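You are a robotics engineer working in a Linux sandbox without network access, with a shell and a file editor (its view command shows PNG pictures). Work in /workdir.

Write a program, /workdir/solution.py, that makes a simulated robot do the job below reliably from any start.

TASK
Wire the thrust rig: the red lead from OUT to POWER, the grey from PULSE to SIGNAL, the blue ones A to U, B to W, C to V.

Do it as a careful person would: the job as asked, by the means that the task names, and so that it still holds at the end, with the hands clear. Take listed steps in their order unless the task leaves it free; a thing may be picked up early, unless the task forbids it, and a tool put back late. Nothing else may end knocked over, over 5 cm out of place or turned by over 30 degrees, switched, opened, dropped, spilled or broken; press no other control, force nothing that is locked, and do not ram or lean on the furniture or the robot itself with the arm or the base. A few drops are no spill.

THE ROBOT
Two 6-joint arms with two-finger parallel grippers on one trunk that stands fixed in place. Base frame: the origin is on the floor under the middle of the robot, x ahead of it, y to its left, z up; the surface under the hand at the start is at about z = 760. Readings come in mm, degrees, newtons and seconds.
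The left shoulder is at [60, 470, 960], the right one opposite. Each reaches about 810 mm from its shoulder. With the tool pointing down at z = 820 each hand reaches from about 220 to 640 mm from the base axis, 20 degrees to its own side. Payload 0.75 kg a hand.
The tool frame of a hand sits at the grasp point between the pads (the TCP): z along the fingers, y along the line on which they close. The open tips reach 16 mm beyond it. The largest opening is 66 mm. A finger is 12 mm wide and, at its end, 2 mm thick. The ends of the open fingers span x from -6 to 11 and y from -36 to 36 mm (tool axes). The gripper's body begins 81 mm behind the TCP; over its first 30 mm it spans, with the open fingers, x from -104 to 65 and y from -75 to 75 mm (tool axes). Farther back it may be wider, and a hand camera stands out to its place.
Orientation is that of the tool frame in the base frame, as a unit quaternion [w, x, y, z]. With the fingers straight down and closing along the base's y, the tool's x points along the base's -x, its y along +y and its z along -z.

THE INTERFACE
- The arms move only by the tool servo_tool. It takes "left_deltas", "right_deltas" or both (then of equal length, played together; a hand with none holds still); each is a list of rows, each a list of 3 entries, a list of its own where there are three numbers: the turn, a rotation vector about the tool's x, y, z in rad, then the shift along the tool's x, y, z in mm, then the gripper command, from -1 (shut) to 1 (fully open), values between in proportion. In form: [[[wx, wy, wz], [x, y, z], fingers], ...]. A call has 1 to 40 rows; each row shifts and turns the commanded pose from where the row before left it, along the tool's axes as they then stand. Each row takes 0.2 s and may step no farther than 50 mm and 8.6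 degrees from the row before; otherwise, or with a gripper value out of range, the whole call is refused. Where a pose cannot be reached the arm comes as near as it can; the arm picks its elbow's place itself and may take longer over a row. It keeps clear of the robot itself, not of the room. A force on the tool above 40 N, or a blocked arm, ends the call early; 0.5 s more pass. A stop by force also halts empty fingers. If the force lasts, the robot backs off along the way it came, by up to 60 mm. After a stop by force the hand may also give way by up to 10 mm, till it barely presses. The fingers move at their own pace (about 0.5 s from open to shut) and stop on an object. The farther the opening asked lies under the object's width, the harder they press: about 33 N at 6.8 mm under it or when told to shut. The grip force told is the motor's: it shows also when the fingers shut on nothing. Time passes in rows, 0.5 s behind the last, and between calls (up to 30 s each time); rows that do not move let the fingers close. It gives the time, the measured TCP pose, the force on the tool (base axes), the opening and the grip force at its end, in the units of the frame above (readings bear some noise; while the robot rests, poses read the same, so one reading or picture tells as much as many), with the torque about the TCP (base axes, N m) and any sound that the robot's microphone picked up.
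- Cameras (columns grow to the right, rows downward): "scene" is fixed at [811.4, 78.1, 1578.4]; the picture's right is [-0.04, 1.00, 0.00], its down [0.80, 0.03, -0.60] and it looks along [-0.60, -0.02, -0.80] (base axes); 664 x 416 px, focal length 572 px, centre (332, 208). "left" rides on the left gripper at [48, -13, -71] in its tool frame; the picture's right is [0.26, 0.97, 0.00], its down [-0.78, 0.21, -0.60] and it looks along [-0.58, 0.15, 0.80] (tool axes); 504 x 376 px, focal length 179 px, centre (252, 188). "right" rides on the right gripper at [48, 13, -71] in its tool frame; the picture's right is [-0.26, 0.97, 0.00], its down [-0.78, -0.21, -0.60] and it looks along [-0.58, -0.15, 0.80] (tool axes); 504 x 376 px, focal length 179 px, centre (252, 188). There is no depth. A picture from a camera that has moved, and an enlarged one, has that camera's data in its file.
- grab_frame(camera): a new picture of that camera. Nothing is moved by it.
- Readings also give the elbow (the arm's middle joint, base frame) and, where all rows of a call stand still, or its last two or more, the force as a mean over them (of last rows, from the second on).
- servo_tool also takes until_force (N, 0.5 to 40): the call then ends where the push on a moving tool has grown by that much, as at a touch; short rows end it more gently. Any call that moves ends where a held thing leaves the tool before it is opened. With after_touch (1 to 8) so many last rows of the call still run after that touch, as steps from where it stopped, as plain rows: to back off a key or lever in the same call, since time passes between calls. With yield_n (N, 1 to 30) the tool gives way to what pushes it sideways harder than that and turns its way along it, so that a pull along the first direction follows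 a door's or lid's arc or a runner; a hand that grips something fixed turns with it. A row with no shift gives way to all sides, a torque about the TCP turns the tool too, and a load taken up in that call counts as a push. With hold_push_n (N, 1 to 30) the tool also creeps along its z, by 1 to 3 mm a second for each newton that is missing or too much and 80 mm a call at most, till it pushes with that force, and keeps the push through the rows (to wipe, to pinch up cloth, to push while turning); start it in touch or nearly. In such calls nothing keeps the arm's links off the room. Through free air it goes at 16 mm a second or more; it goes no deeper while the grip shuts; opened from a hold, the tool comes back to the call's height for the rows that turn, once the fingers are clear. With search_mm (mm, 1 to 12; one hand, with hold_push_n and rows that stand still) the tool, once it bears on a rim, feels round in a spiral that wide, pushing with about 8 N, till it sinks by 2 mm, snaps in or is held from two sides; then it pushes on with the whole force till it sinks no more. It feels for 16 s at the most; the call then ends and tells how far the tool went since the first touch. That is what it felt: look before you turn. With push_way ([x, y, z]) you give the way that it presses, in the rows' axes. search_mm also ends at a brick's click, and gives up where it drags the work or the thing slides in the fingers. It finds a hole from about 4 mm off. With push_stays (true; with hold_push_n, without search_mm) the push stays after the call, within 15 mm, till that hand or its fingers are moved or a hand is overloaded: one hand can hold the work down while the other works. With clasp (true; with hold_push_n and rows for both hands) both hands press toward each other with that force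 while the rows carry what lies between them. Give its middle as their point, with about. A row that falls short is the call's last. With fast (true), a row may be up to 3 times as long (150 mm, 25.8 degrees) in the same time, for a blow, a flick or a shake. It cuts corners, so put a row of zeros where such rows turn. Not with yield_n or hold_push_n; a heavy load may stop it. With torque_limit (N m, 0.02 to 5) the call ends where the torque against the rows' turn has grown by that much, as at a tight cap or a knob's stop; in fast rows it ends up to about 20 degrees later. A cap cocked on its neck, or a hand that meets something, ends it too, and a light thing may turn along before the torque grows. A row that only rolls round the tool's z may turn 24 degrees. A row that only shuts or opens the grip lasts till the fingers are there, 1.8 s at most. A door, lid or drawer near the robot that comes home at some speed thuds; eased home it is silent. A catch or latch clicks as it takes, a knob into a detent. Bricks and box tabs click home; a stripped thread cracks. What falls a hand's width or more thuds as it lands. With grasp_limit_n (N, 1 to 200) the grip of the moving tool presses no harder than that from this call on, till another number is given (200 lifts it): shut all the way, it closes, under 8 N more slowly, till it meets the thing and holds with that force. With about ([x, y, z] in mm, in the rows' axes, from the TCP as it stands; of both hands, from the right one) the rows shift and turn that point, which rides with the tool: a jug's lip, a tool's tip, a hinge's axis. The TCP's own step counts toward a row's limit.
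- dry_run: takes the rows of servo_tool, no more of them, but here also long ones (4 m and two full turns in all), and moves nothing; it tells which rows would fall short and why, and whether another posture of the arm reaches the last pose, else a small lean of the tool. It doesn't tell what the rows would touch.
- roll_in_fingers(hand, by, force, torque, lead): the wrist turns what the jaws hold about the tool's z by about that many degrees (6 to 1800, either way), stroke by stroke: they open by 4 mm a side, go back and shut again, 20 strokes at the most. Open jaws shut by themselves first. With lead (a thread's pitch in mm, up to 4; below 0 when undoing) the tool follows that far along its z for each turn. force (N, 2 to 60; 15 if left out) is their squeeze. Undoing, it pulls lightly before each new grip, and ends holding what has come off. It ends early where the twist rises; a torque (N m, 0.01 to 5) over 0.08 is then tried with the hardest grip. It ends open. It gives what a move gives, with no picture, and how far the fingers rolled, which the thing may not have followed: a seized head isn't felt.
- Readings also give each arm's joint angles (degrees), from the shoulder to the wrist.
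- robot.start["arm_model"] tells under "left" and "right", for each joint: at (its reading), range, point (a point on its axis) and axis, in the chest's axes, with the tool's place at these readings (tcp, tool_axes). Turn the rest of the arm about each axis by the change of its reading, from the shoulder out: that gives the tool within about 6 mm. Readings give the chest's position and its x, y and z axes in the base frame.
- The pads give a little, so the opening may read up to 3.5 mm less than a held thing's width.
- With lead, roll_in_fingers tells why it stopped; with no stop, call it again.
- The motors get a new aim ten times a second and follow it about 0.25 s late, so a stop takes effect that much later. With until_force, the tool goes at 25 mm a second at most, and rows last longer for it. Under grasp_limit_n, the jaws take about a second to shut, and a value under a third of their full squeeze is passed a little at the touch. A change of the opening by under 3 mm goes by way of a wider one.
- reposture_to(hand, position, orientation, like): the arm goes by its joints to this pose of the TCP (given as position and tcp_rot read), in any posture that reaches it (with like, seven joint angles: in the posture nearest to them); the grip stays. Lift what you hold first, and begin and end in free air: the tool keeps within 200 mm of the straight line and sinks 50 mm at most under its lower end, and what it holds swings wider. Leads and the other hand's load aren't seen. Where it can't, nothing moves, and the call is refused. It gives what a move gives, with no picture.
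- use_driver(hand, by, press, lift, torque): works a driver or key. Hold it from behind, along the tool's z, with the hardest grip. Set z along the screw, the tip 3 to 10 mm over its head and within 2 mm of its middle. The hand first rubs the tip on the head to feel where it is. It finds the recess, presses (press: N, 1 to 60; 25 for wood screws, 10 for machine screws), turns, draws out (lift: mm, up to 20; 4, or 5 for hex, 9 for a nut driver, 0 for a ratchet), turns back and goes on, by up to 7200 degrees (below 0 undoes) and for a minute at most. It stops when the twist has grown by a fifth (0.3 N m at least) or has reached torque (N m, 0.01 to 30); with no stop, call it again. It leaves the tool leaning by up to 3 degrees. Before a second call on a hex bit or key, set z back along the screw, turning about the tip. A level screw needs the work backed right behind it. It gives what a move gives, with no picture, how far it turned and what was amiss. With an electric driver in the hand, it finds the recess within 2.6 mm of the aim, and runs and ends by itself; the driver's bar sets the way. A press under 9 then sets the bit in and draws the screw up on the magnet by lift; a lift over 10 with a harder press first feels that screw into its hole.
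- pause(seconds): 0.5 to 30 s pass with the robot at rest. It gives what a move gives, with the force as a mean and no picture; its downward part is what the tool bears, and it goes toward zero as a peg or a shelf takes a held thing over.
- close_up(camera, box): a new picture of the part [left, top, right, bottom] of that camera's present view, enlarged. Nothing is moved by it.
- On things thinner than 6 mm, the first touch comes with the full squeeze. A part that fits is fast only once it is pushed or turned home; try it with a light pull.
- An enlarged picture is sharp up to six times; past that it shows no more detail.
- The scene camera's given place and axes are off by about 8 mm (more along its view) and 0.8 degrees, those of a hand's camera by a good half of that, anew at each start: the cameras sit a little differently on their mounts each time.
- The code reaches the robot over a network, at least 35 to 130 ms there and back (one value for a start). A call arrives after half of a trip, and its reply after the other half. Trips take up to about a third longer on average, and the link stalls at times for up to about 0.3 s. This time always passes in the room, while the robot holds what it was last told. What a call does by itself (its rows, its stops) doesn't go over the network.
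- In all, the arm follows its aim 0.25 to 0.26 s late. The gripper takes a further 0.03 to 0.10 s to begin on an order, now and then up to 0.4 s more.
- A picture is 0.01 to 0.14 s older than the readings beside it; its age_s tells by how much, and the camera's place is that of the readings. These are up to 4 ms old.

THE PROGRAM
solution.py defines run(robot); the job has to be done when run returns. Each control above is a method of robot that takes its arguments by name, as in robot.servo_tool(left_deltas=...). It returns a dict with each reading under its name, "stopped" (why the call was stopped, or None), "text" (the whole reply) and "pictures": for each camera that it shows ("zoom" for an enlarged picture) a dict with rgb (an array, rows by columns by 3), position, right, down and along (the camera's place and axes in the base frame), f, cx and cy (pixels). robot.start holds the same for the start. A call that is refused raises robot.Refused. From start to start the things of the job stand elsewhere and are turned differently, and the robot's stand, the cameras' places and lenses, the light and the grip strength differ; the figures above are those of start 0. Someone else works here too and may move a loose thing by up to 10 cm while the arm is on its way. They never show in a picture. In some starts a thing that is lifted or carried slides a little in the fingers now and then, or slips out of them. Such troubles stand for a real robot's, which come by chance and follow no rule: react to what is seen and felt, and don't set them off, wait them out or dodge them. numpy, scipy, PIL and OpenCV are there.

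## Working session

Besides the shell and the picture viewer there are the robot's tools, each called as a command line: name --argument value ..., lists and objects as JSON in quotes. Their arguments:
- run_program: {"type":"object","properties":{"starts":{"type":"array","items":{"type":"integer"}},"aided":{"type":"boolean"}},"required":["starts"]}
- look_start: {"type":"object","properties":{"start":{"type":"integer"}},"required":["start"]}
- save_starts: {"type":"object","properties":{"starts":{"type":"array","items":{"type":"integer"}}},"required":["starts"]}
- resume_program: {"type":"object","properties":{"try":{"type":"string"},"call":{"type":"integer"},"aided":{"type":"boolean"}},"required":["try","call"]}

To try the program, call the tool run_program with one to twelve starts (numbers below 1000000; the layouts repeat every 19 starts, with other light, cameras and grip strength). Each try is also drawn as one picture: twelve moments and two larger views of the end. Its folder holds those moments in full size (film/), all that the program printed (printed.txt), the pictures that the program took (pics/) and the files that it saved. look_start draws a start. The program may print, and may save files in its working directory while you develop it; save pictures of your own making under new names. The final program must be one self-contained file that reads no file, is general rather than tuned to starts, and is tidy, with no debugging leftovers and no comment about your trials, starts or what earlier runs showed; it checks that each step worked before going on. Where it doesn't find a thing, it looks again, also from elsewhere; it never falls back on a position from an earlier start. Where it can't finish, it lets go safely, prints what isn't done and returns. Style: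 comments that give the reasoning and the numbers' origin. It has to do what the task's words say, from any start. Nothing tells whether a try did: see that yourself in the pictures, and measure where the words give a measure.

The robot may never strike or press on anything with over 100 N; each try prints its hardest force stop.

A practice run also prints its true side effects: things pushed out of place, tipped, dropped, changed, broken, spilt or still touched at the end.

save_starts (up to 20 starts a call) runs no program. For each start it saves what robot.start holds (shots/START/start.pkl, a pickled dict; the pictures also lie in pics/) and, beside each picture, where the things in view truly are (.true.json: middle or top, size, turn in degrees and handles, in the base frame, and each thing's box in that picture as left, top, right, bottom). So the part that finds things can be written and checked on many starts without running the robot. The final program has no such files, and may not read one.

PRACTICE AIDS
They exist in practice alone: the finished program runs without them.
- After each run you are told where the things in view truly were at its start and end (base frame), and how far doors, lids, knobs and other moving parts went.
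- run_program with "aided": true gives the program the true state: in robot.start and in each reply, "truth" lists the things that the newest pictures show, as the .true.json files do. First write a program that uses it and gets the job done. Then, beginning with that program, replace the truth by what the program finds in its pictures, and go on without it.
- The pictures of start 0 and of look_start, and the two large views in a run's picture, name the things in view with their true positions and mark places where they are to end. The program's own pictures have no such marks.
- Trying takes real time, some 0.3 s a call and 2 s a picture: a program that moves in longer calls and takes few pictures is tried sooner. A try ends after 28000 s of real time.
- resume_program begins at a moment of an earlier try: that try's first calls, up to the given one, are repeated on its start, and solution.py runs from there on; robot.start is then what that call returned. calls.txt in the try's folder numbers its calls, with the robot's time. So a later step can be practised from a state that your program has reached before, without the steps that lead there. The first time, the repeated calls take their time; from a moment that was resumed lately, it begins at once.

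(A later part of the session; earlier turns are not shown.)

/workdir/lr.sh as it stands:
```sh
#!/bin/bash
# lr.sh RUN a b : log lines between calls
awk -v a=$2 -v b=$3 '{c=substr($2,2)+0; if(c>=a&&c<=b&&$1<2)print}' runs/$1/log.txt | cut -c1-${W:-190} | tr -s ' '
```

run_program --starts '[192,194,196,197,198,200,201,202,203,208,211,221]'

```text
start 192: the program ran to its end; ended at 1537 s after 1159 calls; force stops 0; side effects: none; picture: runs/031_start192/film.png
truly, at the start (base frame, mm): red rig lead middle [440.0, 233.0, 762.0]; red rig plug middle [449.0, 323.0, 766.0], turned 109.0 degrees; red rig plug middle [489.0, 325.0, 766.0], turned 23.0 degrees; grey rig lead middle [291.0, 156.0, 762.0]; grey rig plug middle [308.0, 262.0, 766.0], turned 34.0 degrees; grey rig plug middle [345.0, 248.0, 766.0], turned 63.0 degrees; blue rig lead middle [340.0, -89.0, 762.0]; blue rig plug middle [319.0, 15.0, 766.0], turned 76.0 degrees; blue rig plug middle [359.0, 15.0, 766.0], turned 103.0 degrees; blue rig lead middle [419.0, -248.0, 762.0]; blue rig plug middle [402.0, -144.0, 766.0], turned 73.0 degrees; blue rig plug middle [442.0, -145.0, 766.0], turned 101.0 degrees; blue rig lead middle [319.0, -154.0, 763.0]; blue rig plug middle [306.0, -49.0, 766.0], turned 16.0 degrees; blue rig plug middle [346.0, -52.0, 766.0], turned -70.0 degrees; sponge middle [625.0, -25.0, 769.0]
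truly, at the end (base frame, mm): red rig lead middle [375.0, 164.0, 782.0]; red rig plug middle [461.0, 235.0, 796.0], turned -103.0 degrees; red rig plug middle [461.0, 74.0, 796.0], turned -102.0 degrees; grey rig lead middle [345.0, 85.0, 771.0]; grey rig plug middle [374.0, 185.0, 768.0], turned -160.0 degrees; grey rig plug middle [463.0, 32.0, 796.0], turned -89.0 degrees; blue rig lead middle [367.0, -85.0, 779.0]; blue rig plug middle [463.0, -10.0, 796.0], turned 91.0 degrees; blue rig plug middle [462.0, -161.0, 796.0], turned 175.0 degrees; blue rig lead middle [363.0, -150.0, 780.0]; blue rig plug middle [463.0, -94.0, 796.0], turned 130.0 degrees; blue rig plug middle [463.0, -205.0, 796.0], turned 132.0 degrees; blue rig lead middle [374.0, -150.0, 781.0]; blue rig plug middle [463.0, -52.0, 796.0], turned 93.0 degrees; blue rig plug middle [463.0, -249.0, 796.0], turned 158.0 degrees; motor arm middle [383.0, -554.0, 754.0], turned 2.0 degrees
truly, parts that move: transmitter bind button slides from 0 (shut) to 2 (open) mm: -0 at the start, -0 to -0 on the way, -0 at the end; fourth motor turns from 0 (shut) to 360 (open) degrees: 0 at the start, 0 to 0 on the way, 0 at the end
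Not wired: PULSE to SIGNAL. Last trouble: the fingers closed to 0.0 mm, which is not a plug held squarely.

start 194: the program ran to its end; ended at 1088 s after 860 calls; force stops 0; side effects: none; picture: runs/031_start194/film.png
truly, at the start (base frame, mm): red rig lead middle [419.0, 159.0, 764.0]; red rig plug middle [433.0, 265.0, 766.0], turned 91.0 degrees; red rig plug middle [466.0, 243.0, 766.0], turned 38.0 degrees; grey rig lead middle [377.0, 72.0, 762.0]; grey rig plug middle [357.0, 177.0, 766.0], turned 73.0 degrees; grey rig plug middle [397.0, 177.0, 766.0], turned 89.0 degrees; blue rig lead middle [430.0, -101.0, 762.0]; blue rig plug middle [426.0, 6.0, 766.0], turned 67.0 degrees; blue rig plug middle [462.0, -12.0, 766.0], turned 40.0 degrees; blue rig lead middle [436.0, -217.0, 762.0]; blue rig plug middle [367.0, -136.0, 766.0], turned 142.0 degrees; blue rig plug middle [406.0, -131.0, 766.0], turned 58.0 degrees; blue rig lead middle [418.0, -340.0, 762.0]; blue rig plug middle [383.0, -240.0, 766.0], turned 82.0 degrees; blue rig plug middle [422.0, -234.0, 766.0], turned 92.0 degrees; fourth propeller nut middle [655.0, 328.0, 869.0], turned -90.0 degrees
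truly, at the end (base frame, mm): red rig lead middle [421.0, 96.0, 780.0]; red rig plug middle [512.0, 185.0, 796.0], turned -122.0 degrees; red rig plug middle [512.0, 24.0, 796.0], turned -94.0 degrees; grey rig lead middle [413.0, 38.0, 780.0]; grey rig plug middle [514.0, 95.0, 796.0], turned -90.0 degrees; grey rig plug middle [514.0, -18.0, 796.0], turned -90.0 degrees; blue rig lead middle [419.0, -145.0, 778.0]; blue rig plug middle [513.0, -60.0, 796.0], turned 91.0 degrees; blue rig plug middle [512.0, -211.0, 796.0], turned 115.0 degrees; blue rig lead middle [418.0, -219.0, 780.0]; blue rig plug middle [512.0, -144.0, 796.0], turned 104.0 degrees; blue rig plug middle [513.0, -255.0, 796.0], turned -128.0 degrees; blue rig lead middle [424.0, -200.0, 780.0]; blue rig plug middle [513.0, -102.0, 796.0], turned 95.0 degrees; blue rig plug middle [512.0, -299.0, 796.0], turned -161.0 degrees; motor arm middle [433.0, -604.0, 754.0], turned 2.0 degrees
truly, parts that move: transmitter bind button slides from 0 (shut) to 2 (open) mm: -0 at the start, -0 to -0 on the way, -0 at the end; fourth motor turns from 0 (shut) to 360 (open) degrees: 0 at the start, 0 to 0 on the way, 0 at the end
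All five leads are wired.

start 196: the program ran to its end; ended at 1438 s after 1092 calls; force stops 0; side effects: none; picture: runs/031_start196/film.png
truly, at the start (base frame, mm): red rig lead middle [417.0, 243.0, 762.0]; red rig plug middle [388.0, 343.0, 766.0], turned 115.0 degrees; red rig plug middle [428.0, 346.0, 766.0], turned 83.0 degrees; grey rig lead middle [295.0, 160.0, 762.0]; grey rig plug middle [331.0, 261.0, 766.0], turned 30.0 degrees; grey rig plug middle [366.0, 240.0, 766.0], turned 38.0 degrees; blue rig lead middle [394.0, -76.0, 772.0]; blue rig plug middle [358.0, 1.0, 766.0], turned 91.0 degrees; blue rig plug middle [397.0, -7.0, 766.0], turned 135.0 degrees; blue rig lead middle [407.0, -210.0, 762.0]; blue rig plug middle [385.0, -106.0, 766.0], turned 71.0 degrees; blue rig plug middle [425.0, -106.0, 766.0], turned 95.0 degrees; blue rig lead middle [305.0, -156.0, 762.0]; blue rig plug middle [313.0, -50.0, 766.0], turned 57.0 degrees; blue rig plug middle [351.0, -61.0, 766.0], turned 67.0 degrees; sponge middle [625.0, 25.0, 769.0]
truly, at the end (base frame, mm): red rig lead middle [377.0, 215.0, 778.0]; red rig plug middle [461.0, 285.0, 796.0], turned -170.0 degrees; red rig plug middle [462.0, 125.0, 796.0], turned -61.0 degrees; grey rig lead middle [428.0, 152.0, 811.0]; grey rig plug middle [464.0, 82.0, 796.0], turned -90.0 degrees; grey rig plug middle [464.0, 195.0, 796.0], turned -162.0 degrees; blue rig lead middle [381.0, -46.0, 783.0]; blue rig plug middle [462.0, 40.0, 796.0], turned 91.0 degrees; blue rig plug middle [462.0, -111.0, 796.0], turned 123.0 degrees; blue rig lead middle [363.0, -101.0, 779.0]; blue rig plug middle [463.0, -44.0, 796.0], turned 93.0 degrees; blue rig plug middle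 [463.0, -155.0, 796.0], turned -153.0 degrees; blue rig lead middle [375.0, -100.0, 779.0]; blue rig plug middle [463.0, -2.0, 796.0], turned 91.0 degrees; blue rig plug middle [463.0, -199.0, 796.0], turned 161.0 degrees; motor arm middle [383.0, -504.0, 754.0], turned 2.0 degrees
truly, parts that move: fourth motor turns from 0 (shut) to 360 (open) degrees: 0 at the start, 0 to 0 on the way, 0 at the end; transmitter bind button slides from 0 (shut) to 2 (open) mm: -0 at the start, -0 to -0 on the way, -0 at the end
All five leads are wired.

start 197: the program ran to its end; ended at 1046 s after 806 calls; force stops 0; side effects: none; picture: runs/031_start197/film.png
truly, at the start (base frame, mm): red rig lead middle [440.0, 114.0, 762.0]; red rig plug middle [389.0, 199.0, 766.0], turned 133.0 degrees; red rig plug middle [423.0, 220.0, 766.0], turned 113.0 degrees; grey rig lead middle [273.0, 118.0, 762.0]; grey rig plug middle [309.0, 219.0, 766.0], turned -56.0 degrees; grey rig plug middle [343.0, 198.0, 766.0], turned -20.0 degrees; blue rig lead middle [363.0, -65.0, 763.0]; blue rig plug middle [357.0, 39.0, 766.0], turned 112.0 degrees; blue rig plug middle [389.0, 15.0, 766.0], turned 20.0 degrees; blue rig lead middle [360.0, -152.0, 763.0]; blue rig plug middle [306.0, -59.0, 766.0], turned 106.0 degrees; blue rig plug middle [345.0, -55.0, 766.0], turned 92.0 degrees; blue rig lead middle [310.0, -284.0, 762.0]; blue rig plug middle [307.0, -178.0, 766.0], turned 64.0 degrees; blue rig plug middle [346.0, -184.0, 766.0], turned 69.0 degrees; fourth propeller nut middle [605.0, 378.0, 869.0], turned -90.0 degrees
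truly, at the end (base frame, mm): red rig lead middle [370.0, 161.0, 778.0]; red rig plug middle [462.0, 235.0, 796.0], turned -51.0 degrees; red rig plug middle [461.0, 74.0, 796.0], turned -61.0 degrees; grey rig lead middle [363.0, 89.0, 779.0]; grey rig plug middle [464.0, 145.0, 796.0], turned 138.0 degrees; grey rig plug middle [463.0, 32.0, 796.0], turned -91.0 degrees; blue rig lead middle [373.0, -99.0, 778.0]; blue rig plug middle [463.0, -10.0, 796.0], turned 91.0 degrees; blue rig plug middle [462.0, -161.0, 796.0], turned 133.0 degrees; blue rig lead middle [365.0, -163.0, 779.0]; blue rig plug middle [463.0, -94.0, 796.0], turned -177.0 degrees; blue rig plug middle [463.0, -205.0, 796.0], turned -166.0 degrees; blue rig lead middle [375.0, -149.0, 780.0]; blue rig plug middle [463.0, -52.0, 796.0], turned 93.0 degrees; blue rig plug middle [463.0, -249.0, 796.0], turned 135.0 degrees; motor arm middle [383.0, -554.0, 754.0], turned 2.0 degrees
truly, parts that move: fourth motor turns from 0 (shut) to 360 (open) degrees: 0 at the start, 0 to 0 on the way, 0 at the end; red arming switch turns from -22 (shut) to 22 (open) degrees: -22 at the start, -22 to -22 on the way, -22 at the end
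All five leads are wired.

start 198: the program ran to its end; ended at 1086 s after 770 calls; force stops 0; side effects: none; picture: runs/031_start198/film.png
truly, at the start (base frame, mm): red rig lead middle [443.0, 115.0, 762.0]; red rig plug middle [393.0, 199.0, 766.0], turned 141.0 degrees; red rig plug middle [427.0, 221.0, 766.0], turned 115.0 degrees; grey rig lead middle [343.0, 194.0, 762.0]; grey rig plug middle [324.0, 298.0, 766.0], turned 74.0 degrees; grey rig plug middle [364.0, 298.0, 766.0], turned 101.0 degrees; blue rig lead middle [412.0, -117.0, 768.0]; blue rig plug middle [391.0, -49.0, 766.0], turned 28.0 degrees; blue rig plug middle [429.0, -37.0, 766.0], turned -46.0 degrees; blue rig lead middle [398.0, -252.0, 762.0]; blue rig plug middle [400.0, -146.0, 766.0], turned 89.0 degrees; blue rig plug middle [439.0, -155.0, 766.0], turned 72.0 degrees; blue rig lead middle [389.0, -320.0, 763.0]; blue rig plug middle [284.0, -279.0, 766.0], turned 165.0 degrees; blue rig plug middle [368.0, -206.0, 767.0], turned -66.0 degrees; sponge middle [625.0, -25.0, 769.0]
truly, at the end (base frame, mm): red rig lead middle [369.0, 162.0, 779.0]; red rig plug middle [460.0, 235.0, 796.0], turned 148.0 degrees; red rig plug middle [462.0, 74.0, 796.0], turned -169.0 degrees; grey rig lead middle [363.0, 88.0, 779.0]; grey rig plug middle [464.0, 145.0, 796.0], turned 134.0 degrees; grey rig plug middle [464.0, 32.0, 796.0], turned -91.0 degrees; blue rig lead middle [380.0, -80.0, 790.0]; blue rig plug middle [463.0, -10.0, 796.0], turned 92.0 degrees; blue rig plug middle [462.0, -161.0, 796.0], turned 94.0 degrees; blue rig lead middle [363.0, -150.0, 778.0]; blue rig plug middle [463.0, -94.0, 796.0], turned 166.0 degrees; blue rig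 plug middle [463.0, -205.0, 796.0], turned -59.0 degrees; blue rig lead middle [374.0, -150.0, 779.0]; blue rig plug middle [463.0, -52.0, 796.0], turned 93.0 degrees; blue rig plug middle [462.0, -249.0, 796.0], turned -87.0 degrees; motor arm middle [383.0, -554.0, 754.0], turned 2.0 degrees
truly, parts that move: transmitter bind button slides from 0 (shut) to 2 (open) mm: -0 at the start, -0 to -0 on the way, -0 at the end; fourth motor turns from 0 (shut) to 360 (open) degrees: 0 at the start, 0 to 0 on the way, 0 at the end
All five leads are wired.

start 200: the program ran to its end; ended at 1231 s after 896 calls; force stops 0; side effects: none; picture: runs/031_start200/film.png
truly, at the start (base frame, mm): red rig lead middle [332.0, 237.0, 762.0]; red rig plug middle [335.0, 341.0, 766.0], turned 79.0 degrees; red rig plug middle [374.0, 332.0, 766.0], turned -23.0 degrees; grey rig lead middle [343.0, 313.0, 768.0]; grey rig plug middle [270.0, 389.0, 766.0], turned 154.0 degrees; grey rig plug middle [307.0, 405.0, 766.0], turned -7.0 degrees; blue rig lead middle [347.0, 35.0, 762.0]; blue rig plug middle [337.0, 140.0, 766.0], turned 67.0 degrees; blue rig plug middle [377.0, 136.0, 766.0], turned 99.0 degrees; blue rig lead middle [300.0, -114.0, 762.0]; blue rig plug middle [259.0, -17.0, 766.0], turned 87.0 degrees; blue rig plug middle [298.0, -9.0, 766.0], turned 113.0 degrees; blue rig lead middle [293.0, -183.0, 763.0]; blue rig plug middle [251.0, -86.0, 766.0], turned 32.0 degrees; blue rig plug middle [290.0, -77.0, 766.0], turned -54.0 degrees; fourth propeller nut middle [555.0, 428.0, 869.0], turned -90.0 degrees
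truly, at the end (base frame, mm): red rig lead middle [319.0, 204.0, 779.0]; red rig plug middle [411.0, 285.0, 796.0], turned 45.0 degrees; red rig plug middle [411.0, 124.0, 796.0], turned -171.0 degrees; grey rig lead middle [316.0, 126.0, 780.0]; grey rig plug middle [413.0, 195.0, 796.0], turned 126.0 degrees; grey rig plug middle [414.0, 82.0, 796.0], turned 167.0 degrees; blue rig lead middle [317.0, -35.0, 778.0]; blue rig plug middle [413.0, 40.0, 796.0], turned -90.0 degrees; blue rig plug middle [413.0, -111.0, 796.0], turned -139.0 degrees; blue rig lead middle [324.0, -100.0, 781.0]; blue rig plug middle [413.0, -2.0, 796.0], turned 91.0 degrees; blue rig plug middle [413.0, -199.0, 796.0], turned -157.0 degrees; blue rig lead middle [313.0, -100.0, 780.0]; blue rig plug middle [413.0, -44.0, 796.0], turned 146.0 degrees; blue rig plug middle [413.0, -155.0, 796.0], turned 142.0 degrees; motor arm middle [333.0, -504.0, 754.0], turned 2.0 degrees
truly, parts that move: transmitter bind button slides from 0 (shut) to 2 (open) mm: -0 at the start, -0 to -0 on the way, -0 at the end; fourth motor turns from 0 (shut) to 360 (open) degrees: 0 at the start, 0 to 0 on the way, 0 at the end
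All five leads are wired.

start 201: the program ran to its end; ended at 1091 s after 816 calls; force stops 0; side effects: none; picture: runs/031_start201/film.png
truly, at the start (base frame, mm): red rig lead middle [440.0, 274.0, 762.0]; red rig plug middle [407.0, 369.0, 766.0], turned -92.0 degrees; red rig plug middle [442.0, 380.0, 766.0], turned 91.0 degrees; grey rig lead middle [369.0, 254.0, 762.0]; grey rig plug middle [323.0, 358.0, 766.0], turned 102.0 degrees; grey rig plug middle [371.0, 354.0, 766.0], turned -161.0 degrees; blue rig lead middle [386.0, 50.0, 762.0]; blue rig plug middle [324.0, 135.0, 766.0], turned 98.0 degrees; blue rig plug middle [360.0, 152.0, 766.0], turned 130.0 degrees; blue rig lead middle [312.0, -79.0, 762.0]; blue rig plug middle [321.0, 26.0, 766.0], turned 58.0 degrees; blue rig plug middle [359.0, 16.0, 766.0], turned 87.0 degrees; blue rig lead middle [347.0, -170.0, 763.0]; blue rig plug middle [324.0, -68.0, 767.0], turned -88.0 degrees; blue rig plug middle [364.0, -66.0, 766.0], turned 121.0 degrees; transmitter bind button middle [674.0, 207.0, 802.0], slid to -0.0 (shut 0.0, open 2.0)
truly, at the end (base frame, mm): red rig lead middle [369.0, 254.0, 779.0]; red rig plug middle [460.0, 335.0, 796.0], turned 157.0 degrees; red rig plug middle [462.0, 174.0, 796.0], turned -154.0 degrees; grey rig lead middle [363.0, 189.0, 779.0]; grey rig plug middle [464.0, 245.0, 796.0], turned -136.0 degrees; grey rig plug middle [464.0, 132.0, 796.0], turned -46.0 degrees; blue rig lead middle [367.0, 15.0, 779.0]; blue rig plug middle [463.0, -61.0, 796.0], turned 95.0 degrees; blue rig lead middle [375.0, -49.0, 781.0]; blue rig plug middle [463.0, -149.0, 796.0], turned 135.0 degrees; blue rig lead middle [363.0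, -50.0, 780.0]; blue rig plug middle [463.0, -105.0, 796.0], turned -153.0 degrees; motor arm middle [383.0, -454.0, 754.0], turned 2.0 degrees; motor arm middle [387.0, -513.0, 754.0], turned -3.0 degrees; motor arm middle [383.0, -567.0, 754.0], turned 1.0 degrees; fourth motor middle [605.0, 478.0, 834.0], turned to 0.0 degrees (shut 0.0, open 360.0)
truly, parts that move: transmitter bind button slides from 0 (shut) to 2 (open) mm: -0 at the start, -0 to -0 on the way, -0 at the end; fourth motor turns from 0 (shut) to 360 (open) degrees: 0 at the start, 0 to 0 on the way, 0 at the end
All five leads are wired.

start 202: the program ran to its end; ended at 1046 s after 804 calls; force stops 0; side effects: none; picture: runs/031_start202/film.png
truly, at the start (base frame, mm): red rig lead middle [367.0, 163.0, 762.0]; red rig plug middle [390.0, 265.0, 766.0], turned 86.0 degrees; red rig plug middle [426.0, 249.0, 766.0], turned 54.0 degrees; grey rig lead middle [246.0, 69.0, 762.0]; grey rig plug middle [249.0, 175.0, 766.0], turned 61.0 degrees; grey rig plug middle [289.0, 166.0, 766.0], turned 89.0 degrees; blue rig lead middle [314.0, -167.0, 762.0]; blue rig plug middle [350.0, -68.0, 766.0], turned 44.0 degrees; blue rig plug middle [384.0, -88.0, 766.0], turned 72.0 degrees; blue rig lead middle [387.0, -327.0, 762.0]; blue rig plug middle [346.0, -230.0, 766.0], turned 99.0 degrees; blue rig plug middle [385.0, -221.0, 766.0], turned 106.0 degrees; blue rig lead middle [304.0, -301.0, 762.0]; blue rig plug middle [256.0, -207.0, 766.0], turned 91.0 degrees; blue rig plug middle [295.0, -196.0, 766.0], turned 118.0 degrees; sponge middle [575.0, -125.0, 769.0]
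truly, at the end (base frame, mm): red rig lead middle [319.0, 54.0, 779.0]; red rig plug middle [411.0, 135.0, 796.0], turned -141.0 degrees; red rig plug middle [411.0, -26.0, 797.0], turned -97.0 degrees; grey rig lead middle [313.0, -11.0, 780.0]; grey rig plug middle [414.0, 45.0, 796.0], turned 137.0 degrees; grey rig plug middle [414.0, -68.0, 796.0], turned -91.0 degrees; blue rig lead middle [317.0, -185.0, 778.0]; blue rig plug middle [413.0, -110.0, 796.0], turned 96.0 degrees; blue rig plug middle [412.0, -261.0, 796.0], turned 128.0 degrees; blue rig lead middle [312.0, -250.0, 780.0]; blue rig plug middle [412.0, -194.0, 796.0], turned -113.0 degrees; blue rig plug middle [412.0, -305.0, 796.0], turned -156.0 degrees; blue rig lead middle [324.0, -250.0, 781.0]; blue rig plug middle [412.0, -152.0, 796.0], turned -75.0 degrees; blue rig plug middle [413.0, -349.0, 796.0], turned -120.0 degrees; yellow fuse middle [291.0, 652.0, 776.0], turned -85.0 degrees
truly, parts that move: transmitter bind button slides from 0 (shut) to 2 (open) mm: -0 at the start, -0 to -0 on the way, -0 at the end; fourth motor turns from 0 (shut) to 360 (open) degrees: 0 at the start, 0 to 0 on the way, 0 at the end
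All five leads are wired.

start 203: the program ran to its end; ended at 1300 s after 992 calls; force stops 0; side effects: none; picture: runs/031_start203/film.png
truly, at the start (base frame, mm): red rig lead middle [410.0, 222.0, 763.0]; red rig plug middle [409.0, 292.0, 766.0], turned 122.0 degrees; red rig plug middle [443.0, 313.0, 766.0], turned 68.0 degrees; grey rig lead middle [308.0, 81.0, 762.0]; grey rig plug middle [262.0, 174.0, 766.0], turned 112.0 degrees; grey rig plug middle [300.0, 189.0, 766.0], turned 114.0 degrees; blue rig lead middle [386.0, -80.0, 762.0]; blue rig plug middle [337.0, 12.0, 766.0], turned 113.0 degrees; blue rig plug middle [375.0, 26.0, 766.0], turned 112.0 degrees; blue rig lead middle [324.0, -203.0, 767.0]; blue rig plug middle [273.0, -110.0, 766.0], turned 113.0 degrees; blue rig plug middle [312.0, -105.0, 766.0], turned 27.0 degrees; blue rig lead middle [269.0, -283.0, 762.0]; blue rig plug middle [287.0, -179.0, 766.0], turned 57.0 degrees; blue rig plug middle [325.0, -193.0, 766.0], turned 14.0 degrees; transmitter bind button middle [624.0, 57.0, 802.0], slid to -0.0 (shut 0.0, open 2.0)
truly, at the end (base frame, mm): red rig lead middle [338.0, 102.0, 777.0]; red rig plug middle [411.0, 24.0, 796.0], turned -96.0 degrees; red rig plug middle [410.0, 185.0, 796.0], turned -28.0 degrees; grey rig lead middle [314.0, 43.0, 778.0]; grey rig plug middle [413.0, 95.0, 796.0], turned -135.0 degrees; grey rig plug middle [414.0, -18.0, 796.0], turned -88.0 degrees; blue rig lead middle [317.0, -133.0, 779.0]; blue rig plug middle [413.0, -60.0, 796.0], turned -119.0 degrees; blue rig plug middle [413.0, -211.0, 796.0], turned 158.0 degrees; blue rig lead middle [315.0, -211.0, 782.0]; blue rig plug middle [412.0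, -144.0, 796.0], turned -170.0 degrees; blue rig plug middle [413.0, -255.0, 796.0], turned 155.0 degrees; blue rig lead middle [324.0, -200.0, 781.0]; blue rig plug middle [412.0, -102.0, 796.0], turned -73.0 degrees; blue rig plug middle [413.0, -299.0, 796.0], turned 165.0 degrees; motor arm middle [333.0, -604.0, 754.0], turned 2.0 degrees
truly, parts that move: transmitter bind button slides from 0 (shut) to 2 (open) mm: -0 at the start, -0 to -0 on the way, -0 at the end; fourth motor turns from 0 (shut) to 360 (open) degrees: 0 at the start, 0 to 0 on the way, 0 at the end
All five leads are wired.

start 208: the program ran to its end; ended at 1053 s after 813 calls; force stops 0; side effects: none; picture: runs/031_start208/film.png
truly, at the start (base frame, mm): red rig lead middle [426.0, 241.0, 762.0]; red rig plug middle [406.0, 343.0, 766.0], turned 109.0 degrees; red rig plug middle [446.0, 343.0, 766.0], turned 78.0 degrees; grey rig lead middle [319.0, 184.0, 762.0]; grey rig plug middle [305.0, 290.0, 766.0], turned 72.0 degrees; grey rig plug middle [345.0, 288.0, 766.0], turned 99.0 degrees; blue rig lead middle [430.0, -110.0, 762.0]; blue rig plug middle [379.0, -17.0, 766.0], turned 93.0 degrees; blue rig plug middle [417.0, -5.0, 766.0], turned 120.0 degrees; blue rig lead middle [375.0, -283.0, 762.0]; blue rig plug middle [396.0, -179.0, 766.0], turned 52.0 degrees; blue rig plug middle [433.0, -195.0, 766.0], turned 73.0 degrees; blue rig lead middle [331.0, -218.0, 762.0]; blue rig plug middle [313.0, -114.0, 766.0], turned 73.0 degrees; blue rig plug middle [353.0, -114.0, 766.0], turned 97.0 degrees
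truly, at the end (base frame, mm): red rig lead middle [369.0, 156.0, 778.0]; red rig plug middle [462.0, 235.0, 796.0], turned -38.0 degrees; red rig plug middle [462.0, 74.0, 796.0], turned 94.0 degrees; grey rig lead middle [363.0, 89.0, 779.0]; grey rig plug middle [464.0, 145.0, 796.0], turned -117.0 degrees; grey rig plug middle [464.0, 32.0, 796.0], turned -91.0 degrees; blue rig lead middle [367.0, -85.0, 779.0]; blue rig plug middle [463.0, -10.0, 796.0], turned 90.0 degrees; blue rig plug middle [463.0, -161.0, 796.0], turned 127.0 degrees; blue rig lead middle [363.0, -149.0, 780.0]; blue rig plug middle [463.0, -94.0, 796.0], turned 124.0 degrees; blue rig plug middle [463.0, -205.0, 796.0], turned -134.0 degrees; blue rig lead middle [374.0, -149.0, 781.0]; blue rig plug middle [463.0, -52.0, 796.0], turned 92.0 degrees; blue rig plug middle [463.0, -249.0, 796.0], turned 160.0 degrees; motor arm middle [383.0, -554.0, 754.0], turned 2.0 degrees
truly, parts that move: transmitter bind button slides from 0 (shut) to 2 (open) mm: -0 at the start, -0 to -0 on the way, -0 at the end; fourth motor turns from 0 (shut) to 360 (open) degrees: 0 at the start, 0 to 0 on the way, 0 at the end
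All five leads are wired.

start 211: the program ran to its end; ended at 1340 s after 943 calls; force stops 1, the hardest at 40 N; side effects: none; picture: runs/031_start211/film.png
truly, at the start (base frame, mm): red rig lead middle [440.0, 233.0, 762.0]; red rig plug middle [449.0, 323.0, 766.0], turned 109.0 degrees; red rig plug middle [489.0, 325.0, 766.0], turned 23.0 degrees; grey rig lead middle [291.0, 156.0, 762.0]; grey rig plug middle [308.0, 262.0, 766.0], turned 34.0 degrees; grey rig plug middle [345.0, 248.0, 766.0], turned 63.0 degrees; blue rig lead middle [340.0, -88.0, 762.0]; blue rig plug middle [319.0, 15.0, 766.0], turned 76.0 degrees; blue rig plug middle [359.0, 15.0, 766.0], turned 103.0 degrees; blue rig lead middle [419.0, -248.0, 762.0]; blue rig plug middle [402.0, -144.0, 766.0], turned 73.0 degrees; blue rig plug middle [442.0, -145.0, 766.0], turned 101.0 degrees; blue rig lead middle [319.0, -154.0, 763.0]; blue rig plug middle [306.0, -49.0, 766.0], turned 16.0 degrees; blue rig plug middle [346.0, -52.0, 766.0], turned -70.0 degrees; fourth propeller nut middle [605.0, 378.0, 869.0], turned -90.0 degrees
truly, at the end (base frame, mm): red rig lead middle [376.0, 168.0, 778.0]; red rig plug middle [461.0, 235.0, 796.0], turned -134.0 degrees; red rig plug middle [462.0, 74.0, 796.0], turned -86.0 degrees; grey rig lead middle [364.0, 89.0, 778.0]; grey rig plug middle [464.0, 145.0, 796.0], turned -67.0 degrees; grey rig plug middle [464.0, 32.0, 796.0], turned -91.0 degrees; blue rig lead middle [367.0, -85.0, 778.0]; blue rig plug middle [463.0, -10.0, 796.0], turned 91.0 degrees; blue rig plug middle [463.0, -161.0, 796.0], turned -117.0 degrees; blue rig lead middle [363.0, -150.0, 779.0]; blue rig plug middle [463.0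, -94.0, 796.0], turned -43.0 degrees; blue rig plug middle [462.0, -205.0, 796.0], turned 133.0 degrees; blue rig lead middle [374.0, -149.0, 780.0]; blue rig plug middle [463.0, -52.0, 796.0], turned 85.0 degrees; blue rig plug middle [462.0, -249.0, 796.0], turned -149.0 degrees; motor arm middle [383.0, -554.0, 754.0], turned 2.0 degrees
truly, parts that move: transmitter bind button slides from 0 (shut) to 2 (open) mm: -0 at the start, -0 to -0 on the way, -0 at the end; fourth motor turns from 0 (shut) to 360 (open) degrees: 0 at the start, 0 to 0 on the way, 0 at the end
All five leads are wired.

start 221: the program ran to its end; ended at 1099 s after 810 calls; force stops 0; side effects: none; picture: runs/031_start221/film.png
truly, at the start (base frame, mm): red rig lead middle [367.0, 164.0, 762.0]; red rig plug middle [390.0, 265.0, 766.0], turned 86.0 degrees; red rig plug middle [426.0, 249.0, 766.0], turned 54.0 degrees; grey rig lead middle [246.0, 69.0, 762.0]; grey rig plug middle [249.0, 175.0, 766.0], turned 61.0 degrees; grey rig plug middle [288.0, 167.0, 766.0], turned 89.0 degrees; blue rig lead middle [314.0, -167.0, 762.0]; blue rig plug middle [350.0, -68.0, 766.0], turned 44.0 degrees; blue rig plug middle [384.0, -88.0, 766.0], turned 72.0 degrees; blue rig lead middle [387.0, -327.0, 762.0]; blue rig plug middle [346.0, -230.0, 766.0], turned 99.0 degrees; blue rig plug middle [385.0, -221.0, 766.0], turned 106.0 degrees; blue rig lead middle [304.0, -301.0, 762.0]; blue rig plug middle [256.0, -207.0, 766.0], turned 91.0 degrees; blue rig plug middle [295.0, -196.0, 766.0], turned 118.0 degrees; transmitter bind button middle [624.0, 7.0, 802.0], slid to -0.0 (shut 0.0, open 2.0)
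truly, at the end (base frame, mm): red rig lead middle [319.0, 54.0, 779.0]; red rig plug middle [411.0, 135.0, 796.0], turned -167.0 degrees; red rig plug middle [412.0, -26.0, 796.0], turned -91.0 degrees; grey rig lead middle [313.0, -11.0, 779.0]; grey rig plug middle [414.0, 45.0, 796.0], turned 117.0 degrees; grey rig plug middle [413.0, -68.0, 796.0], turned -91.0 degrees; blue rig lead middle [316.0, -186.0, 778.0]; blue rig plug middle [412.0, -110.0, 796.0], turned -107.0 degrees; blue rig plug middle [412.0, -261.0, 796.0], turned 109.0 degrees; blue rig lead middle [313.0, -248.0, 780.0]; blue rig plug middle [413.0, -194.0, 796.0], turned 78.0 degrees; blue rig plug middle [412.0, -305.0, 796.0], turned 154.0 degrees; blue rig lead middle [324.0, -250.0, 781.0]; blue rig plug middle [412.0, -152.0, 796.0], turned 164.0 degrees; blue rig plug middle [413.0, -349.0, 796.0], turned 176.0 degrees; yellow fuse middle [291.0, 652.0, 776.0], turned -85.0 degrees
truly, parts that move: transmitter bind button slides from 0 (shut) to 2 (open) mm: -0 at the start, -0 to -0 on the way, -0 at the end; fourth motor turns from 0 (shut) to 360 (open) degrees: 0 at the start, 0 to 0 on the way, 0 at the end
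All five leads are wired.
```

```bash
cd /workdir && cp -r src bak/src_031 && python3 lg.py '031*' | grep . | sed -E 's/the fingers closed to//g; s/, which[^>]*//g'
```

```text
031_start192 82:lay-PULSE 119:tow-C 155:lay-B <166 the right arm does not reach [ 327. -453.  8> 191:tow-A 227:tow-OUT 263:OUT(-101,172)+ 314:POWER(-53,171)+ 363:SIGNAL(-152,334)+ 413:PULSE(-87,260) {436 REGRIP PULSE} {444 REGRIP PULSE} {468 REGRIP PULSE} <473 the plug has slipped from the fingers> 501:HARD-PULSE(-16,160)15/16/inf 501:PULSE(-16,160)c15 <512  14.1 mm> 537:HARD-PULSE(-23,165)inf/11/inf <575 a grey plug unseen> <600 unclear PULSE> {625 PUSH OUT -1.46 left -7} <664 a grey plug unseen> 689:PULSE(-103,174) {712 REGRIP PULSE} <717 the plug has slipped from the fingers> {745 PUSH PULSE -0.00 left 0} <756  0.0 mm> {781 LOST PULSE} 781:HARD-PULSE(-20,160)inf/35/inf {794 GIVEN UP [('PULSE', 'SIGNAL')]} 819:A(-141,-60)+ 870:U(-43,-47)+ 921:B(-173,-280)+ 971:W(-87,-246)+ 1021:tow-C 1057:C(-101,-316)+ 1106:V(-75,-286)+ END 1536s real 2896 
031_start194 82:tow-B 118:tow-C 154:tow-A 190:lay-PULSE 227:tow-OUT 263:OUT(-111,183)+ 313:POWER(-34,190)+ {364 PUSH POWER -1.14 left -28} 403:SIGNAL(-153,335)c1+try1 467:PULSE(-91,248)c2+ 519:A(-146,-46)+ 570:U(-53,-76)c1+ 622:B(-162,-275)+ 673:W(-94,-244)+ 723:tow-C <731 row 15 (right hand): the held thing left the> 759:C(-82,-303)+ 810:V(-52,-284)c2+ END 1088s real 2135 
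031_start196 82:tow-B 118:tow-OUT 154:lay-PULSE <163  0.0 mm> 188:tow-Cc2 224:lay-PULSE 261:OUT(-84,188)+ 311:POWER(-37,189)+ 362:SIGNAL(-145,343)c2+ <412 a grey plug unseen> <437 unclear PULSE> {462 FETCH PULSE [-209.2    60.6   -31.02] 11.40} {497 LOST SIGNAL} 497:SIGNAL(-132,116)+ 548:HARD-PULSE(-128,182)inf/3/3 583:HARD-PULSE(-110,177)inf/2/3 621:HARD-PULSE(-70,200)inf/2/7 659:PULSE(-111,191)+ 709:lay-A 746:A(-149,-121)+ 796:U(-82,-96)+ 846:B(-173,-278) {870 REGRIP B}+ 904:W(-86,-230)+ 955:tow-C 991:C(-78,-322)+ 1041:V(-78,-277)+ END 1438s real 2639 
031_start197 82:lay-PULSE 119:tow-B 155:lay-C 192:tow-A 228:tow-OUT 264:OUT(-97,168)+ 315:POWER(-49,167)+ 365:SIGNAL(-166,341)+ 417:PULSE(-94,262)c1+ 466:A(-144,-52)+ 516:U(-44,-70)+ 566:B(-173,-284)+ 617:W(-84,-232)+ 668:tow-C 704:C(-100,-312)+ 755:V(-70,-301)+ END 1046s real 2036 
031_start198 82:lay-PULSE 119:tow-OUT 155:lay-B 192:tow-C 228:OUT(-92,167)+ 279:POWER(-49,167)+ 329:SIGNAL(-159,339)+ 378:PULSE(-92,256)c4+ 429:U(-38,-33)c3+ 478:A(-84,-47)+ 530:B(-177,-283)+ 580:W(-85,-240)+ 631:tow-C 667:C(-99,-314)+ 718:V(-75,-292)+ END 1086s real 2138 
031_start200 82:lay-B 119:tow-C 155:tow-B 191:tow-A 227:lay-PULSE 264:tow-OUT 300:OUT(-105,187)+ 351:POWER(-37,194)+ 401:SIGNAL(-158,354)+ 452:HARD-PULSE(-104,237)5/5/4 452:PULSE(-104,237)c5+ 502:A(-135,-44)+ 554:U(-59,-75)+ 604:B(-163,-276)+ <655 a blue plug unseen> 680:W(-58,-270)c1+ 731:tow-C <733 the blue cable is not where it was> 758:tow-C 794:C(-146,-290)+ 844:V(-77,-278)+ END 1231s real 2317 
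031_start201 82:lay-PULSE 119:lay-C 156:tow-B 192:tow-A 228:tow-OUTc1 264:OUT(-104,184)+ 314:POWER(-46,172)+ 365:SIGNAL(-162,344)+ 416:PULSE(-85,258)c3+ 467:A(-135,-52)+ 517:U(-42,-50) {542 REGRIP U}+ 576:B(-178,-278)+ 628:W(-88,-241)+ 678:tow-C 714:C(-94,-313)+ 764:V(-77,-297)+ END 1091s real 2023 
031_start202 82:lay-PULSE 119:tow-C 155:lay-B 192:tow-A 228:tow-OUT 264:OUT(-118,185)+ 314:POWER(-47,177)+ 364:SIGNAL(-149,333)+ 415:HARD-PULSE(-88,250)5/3/4 415:PULSE(-88,250)c5+ 465:A(-128,-53)+ 516:U(-59,-78)c1+ 567:B(-153,-283)+ 617:W(-87,-234)+ 667:tow-C 703:C(-96,-319)+ 753:V(-74,-294)+ END 1046s real 1993 
031_start203 82:lay-C 119:tow-B 155:tow-A 191:lay-PULSE 228:tow-OUT 264:HARD-OUT(-132,145)inf/2/3 302:POWER(-110,168)+ 351:HARD-OUT(-29,179)inf/3/5 389:HARD-OUT(-67,224)inf/1/3 427:HARD-OUT(-88,243)inf/2/3 465:HARD-OUT(-108,229)inf/2/3 503:HARD-OUT(-78,235)4/2/2 503:OUT(-78,235)c4+ 553:SIGNAL(-165,340)+ 605:PULSE(-92,256)+ 655:A(-123,-45)+ 705:U(-57,-64)+ 755:B(-185,-280)+ 804:W(-83,-235)+ 854:tow-C 890:C(-109,-308)c1+ 940:V(-64,-291)+ END 1300s real 2430 
031_start208 82:lay-PULSE 119:tow-C 155:tow-B 191:tow-Ac1 227:tow-OUT 263:OUT(-100,186)+ 314:POWER(-38,180)+ 365:SIGNAL(-160,338)+ 416:PULSE(-88,260)c1+ 467:A(-120,-54) {492 REGRIP A}+ 526:U(-59,-75)c1+ 578:B(-169,-276)+ 627:W(-84,-235)+ 677:tow-C 713:C(-104,-308)+ 763:V(-80,-276)+ END 1053s real 1985 
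031_start211 82:lay-PULSE 119:lay-B 156:tow-C 192:tow-A 228:tow-OUT 264:OUT(-101,174)+ 316:POWER(-54,174)+ 366:SIGNAL(-161,339)+ 417:PULSE(-88,262)c4+ 468:A(-140,-59) <566 the plug does not go in> 595:U(-53,-44)+ 647:A(-82,4)+ 699:B(-172,-281)+ 751:W(-87,-242)+ 801:tow-C 837:C(-98,-312)+ 889:V(-74,-294)+ END 1340s real 2499 
031_start221 82:lay-PULSE 119:tow-C 155:lay-B 192:tow-A 228:tow-OUT 264:OUT(-122,183)+ 314:POWER(-50,176)+ 365:SIGNAL(-152,334)+ 415:PULSE(-88,257)c2+ 465:A(-127,-50)+ 515:U(-60,-78) {538 REGRIP U}+ 572:B(-150,-284)+ 622:W(-79,-228)+ 673:tow-C 709:C(-94,-318)+ 760:V(-78,-290)+ END 1099s real 2136 
```

```bash
cd /workdir && W=150 ./lr.sh 031_start192 413 476 | grep -v moved | cut -c1-140
```

```text
0 [413 556s] SURVEY m70 rss381 rOUT(-13,244,35.8|0 s0.66 L310/30) rPOWER(-13,83,36.3|-1 s0.76 L310/30) gSIGNAL(-12,41,35.2|-1 s0.52 L310/0) 
0 [413 556s] PLUG PULSE [-87.36 260.44] cost 0.48 left pitch 20 open 26 pad [-13. -2.] lean 0 roll 0
1 [415 573s] hover [-0.53 -2.13 -1.97] 4.53 [-3.79 0.2 ] 0.51
1 [417 575s] hover [-0.13 -1.57 -1.12] 5.38 [-1.52 0.48] 0.67
1 [418 577s] down [ 2.73 -0.66 -0.74]
0 [420 580s] width 12.10
1 [424 589s] held [-0.19 0.29 -1.63] [ 0.14 2.08 -0.25] 0.63 12.10
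1 [426 592s] advance [-8.5 0. 0. ] 0 -> [-10.29 0.19 -1.87] [ 1.17 -1.51 -1.85] [-11.7 10.8 2.7] 
1 [427 594s] advance [-5 0 0] 0 -> [-7.3 0.75 -0.82] [ 1.03 -1.7 -1.24] [-15. 13.4 3. ] 
1 [428 594s] pin None [np.float64(-0.06260277941431378), np.float64(0.0)]
1 [429 595s] advance [-3. 0. 0.] 0 -> [-4.87 2.42 -0.15] [ 0.99 -1.69 -0.48] [-14.8 13.1 5.3] 
1 [430 597s] advance [-1.2 0. 0. ] 0 -> [-1.2 1.76 0.11] [ 0.91 -1.94 0.22] [-14.9 14.3 5.2] 
1 [431 599s] advance [4. 0. 0.] 0 -> [ 4.91 1.48 -0.3 ] [ 0.66 -2.25 0.69] [-14.8 14.9 5.7] 
1 [432 600s] advance [8. 0. 0.] 0 -> [ 7.71 1.44 -0.32] [ 0.54 -2.46 1.03] [-16.3 14.9 5.4] 
1 [433 602s] advance [13.5 0. 0. ] 0 -> [10.67 0.39 -0.91] [ 0.48 -2.41 1.63] [-18.6 15.1 7.1] 
1 [434 604s] advance [15.5 0. 0. ] 17 -> [16.03 4.48 -0.49] [ 0.65 -2.79 1.51] [-15.6 0.3 -2.2] 
1 [435 605s] advance [15.5 0. 0. ] 22 -> [17.18 4.04 -0.17] [ 0.49 -2.95 1.45] [-19.4 -5.8 1. ] 
1 [436 607s] advance [15.5 0. 0. ] 26 -> [19.48 3.9 0.66] [ 0.33 -3.38 1.18] [-25.9 -5.8 0.8] 
0 [436 607s] REGRIP PULSE
1 [438 610s] regrip by [-9.76 -2.87 -0.39] [-0.22 6.97 -1.62]
1 [439 612s] regrip off [3.85 1.2 0.69] [-0.29 -0.42 0.16]
1 [442 616s] advance [15.5 0. 0. ] 20 -> [19.13 2.31 0.61] [-0.19 -0.5 0.1 ] [-15.5 -7. -0.1] 
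1 [443 618s] advance [15.5 0. 0. ] 25 -> [20.12 1.73 0.99] [-0.25 -0.69 -0.18] [-28.3 -1.5 -1.3] 
1 [444 620s] advance [15.5 0. 0. ] 29 -> [20.12 1.6 0.99] [-0.23 -0.7 -0.28] [-29.6 -4.2 -0.9] 
0 [444 620s] REGRIP PULSE
1 [446 622s] regrip by [-9.91 -3.09 -2.33] [0.34 1.52 0.1 ]
1 [447 624s] regrip off [-1.33 -0.43 -0.9 ] [ 0.18 -0.23 -0.3 ]
1 [450 628s] advance [15.5 0. 0. ] 24 -> [20.31 4.08 0.89] [ 0.15 -0.58 0.12] [-23.5 1. -1.1] 
1 [451 630s] advance [15.5 0. 0. ] 28 -> [25.71 3.98 3.22] [-0.35 -1.29 -0.05] [-24.5 -7. -3.7] 
1 [452 632s] advance [15.5 0. 0. ] 31 -> [25.75 3.41 3.24] [-0.45 -1.29 -0.11] [-32.3 -3.8 -0.2] 
1 [454 636s] advance [-8. 3.41 3.24] 0 -> [-6.18 2.76 4.17] [ 0.95 0.05 -2.49] [ 12.3 -13.1 -6.6] 
1 [456 637s] held [-5.64 0.06 -9.33] [ 0.04 14.98 -0.13] 0.45 12.10
1 [458 641s] advance [-8.5 0. 0. ] 0 -> [-6.94 0.12 -0.44] [ 0.89 -1.84 -1.42] [-9. 10.2 6. ] 
1 [459 642s] advance [-5 0 0] 0 -> [-4.14 -0.97 0.77] [ 0.8 -1.93 -1.46] [-9.5 10.9 4.7] 
1 [460 642s] pin None [np.float64(0.0), np.float64(0.0)]
1 [461 644s] advance [-3. 0. 0.] 0 -> [-2.42 0.27 0.15] [ 0.8 -1.92 -1.23] [-7.8 9. 4.7] 
1 [462 645s] advance [-1.2 0. 0. ] 0 -> [-1.3 1.09 -0.25] [ 0.83 -1.94 -1.17] [-8. 8.8 5.6] 
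1 [463 647s] advance [4. 0. 0.] 0 -> [ 4.75 -0.23 0.69] [ 0.45 -2.29 -0.95] [-9.9 9.7 3.9] 
1 [464 648s] advance [8. 0. 0.] 0 -> [ 8.04 -0.25 0.4 ] [ 0.3 -2.46 -0.77] [-8.4 7.2 5.1] 
1 [465 650s] advance [13.5 0. 0. ] 0 -> [10.32 -1.18 -0.55] [ 0.05 -2.66 -0.41] [-13.2 10.3 7.6] 
1 [466 651s] advance [15.5 0. 0. ] 17 -> [17.07 4.14 0.74] [ 0.73 -3.06 -0.59] [-10.4 2.8 -3.4] 
1 [467 653s] advance [15.5 0. 0. ] 22 -> [19.78 4.35 2.24] [ 0.56 -3.51 -0.66] [-16.9 -2.9 -2.3] 
1 [468 654s] advance [15.5 0. 0. ] 26 -> [21.79 3.93 2.81] [ 0.52 -3.73 -1.13] [-19.5 -6.8 -3.9] 
0 [468 654s] REGRIP PULSE
1 [470 657s] regrip by [-9.97 -3.22 -3.99] [-0.56 19.09 1.37]
1 [471 660s] regrip off [ 0.77 -1.57 1.36] [-0.22 -0.21 0.05]
0 [473 662s] TROUBLE the plug has slipped from the fingers
```

```bash
cd /workdir && W=150 ./lr.sh 031_start192 689 720 | grep -v moved | cut -c1-140; W=150 ./lr.sh 031_start192 155 168
```

```text
0 [689 891s] SURVEY m71 rss402 rOUT(-13,244,36.4|0 s0.70 L309/36) rPOWER(-13,83,35.4|0 s0.82 L309/36) gSIGNAL(-13,41,34.8|0 s0.56 L256/0) g(
0 [689 891s] PLUG PULSE [-103.38 174.1 ] cost 0.10 left pitch 20 open 26 pad [-13. -2.] lean -7 roll 0
1 [691 905s] hover [1.55 0.17 0.32] 9.33 [-7.88 -6.21] 0.48
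1 [693 907s] hover [ 1.32 0.05 -1.09] 7.92 [-10.78 -11.33] 0.50
1 [694 909s] down [0.77 1.83 1.73]
0 [696 911s] width 12.10
1 [700 920s] held [-3.03 -0.29 -1.72] [ 0.06 -0.99 -0.15] 0.44 12.10
1 [702 923s] advance [-8.5 0. 0. ] 0 -> [-9.87 -0.78 0.05] [ 1.11 -1.3 -1.7 ] [-10.1 11. 2.5] 
1 [703 925s] advance [-5 0 0] 0 -> [-5.36 -0.84 -0.91] [ 1.08 -1.38 -1.39] [-10.5 11.5 3.8] 
1 [704 925s] pin None [np.float64(-0.12413027128089027), np.float64(0.0)]
1 [705 926s] advance [-3. 0. 0.] 0 -> [-3.13 1.07 -0.67] [ 1.15 -1.46 -1.23] [-9.5 9.2 2. ] 
1 [706 928s] advance [-1.2 0. 0. ] 0 -> [-0.69 -0.8 1.32] [ 1.03 -1.64 -1.29] [-10.5 10.9 2.4] 
1 [707 930s] advance [4. 0. 0.] 0 -> [3.59 0.64 0.45] [ 1.12 -1.66 -0.95] [-10.5 10.7 3.8] 
1 [708 932s] advance [8. 0. 0.] 0 -> [7.5 0.83 0.17] [ 1.12 -1.75 -0.77] [-10.3 12.4 3.5] 
1 [709 933s] advance [13.5 0. 0. ] 0 -> [12.89 1.31 -0.27] [ 1.21 -1.84 -0.52] [-10.5 11.1 2.6] 
1 [710 935s] advance [15.5 0. 0. ] 17 -> [17.99 4.54 0.43] [ 1.47 -2.13 -0.97] [-7.2 -5. -4.4] 
1 [711 936s] advance [15.5 0. 0. ] 22 -> [20.19 4.85 1.06] [ 1.65 -2.3 -1.69] [-17.5 -3.2 -5.4] 
1 [712 938s] advance [15.5 0. 0. ] 26 -> [20.54 4.42 1. ] [ 1.4 -2.27 -1.77] [-13.3 -16.3 -2.7] 
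0 [712 938s] REGRIP PULSE
1 [714 941s] regrip by [-8.16 -4.43 -4.92] [-1.37 8.77 1.93]
1 [715 943s] regrip off [-0.83 1.14 -0.04] [0.2 0.2 0.11]
0 [717 945s] TROUBLE the plug has slipped from the fingers
0 [155 203s] SURVEY m193 rss339 r(-20,328,6.5|90 s0.77 L308/65) r(19,329,6.5|88 s0.74 L308/65) g(-79,341,6.5|-88 s0.63 L311/18) g(-152,334,6.5|-88 s0.
0 [155 203s] DUE OUT(-20,328) A(-110,18) B(-164,-45) 0.56
0 [155 203s] LAY B [-154.58 -211.1 ] cost 0.00 right pitch 0
1 [157 218s] cable seen 1.0 [ 1.9 -0.6 0. ]
1 [159 222s] down [ 0.32 -0.12 1.1 ]
0 [161 224s] cable width 2.00
0 [166 242s] TROUBLE the right arm does not reach [ 327. -453. 800.]
```

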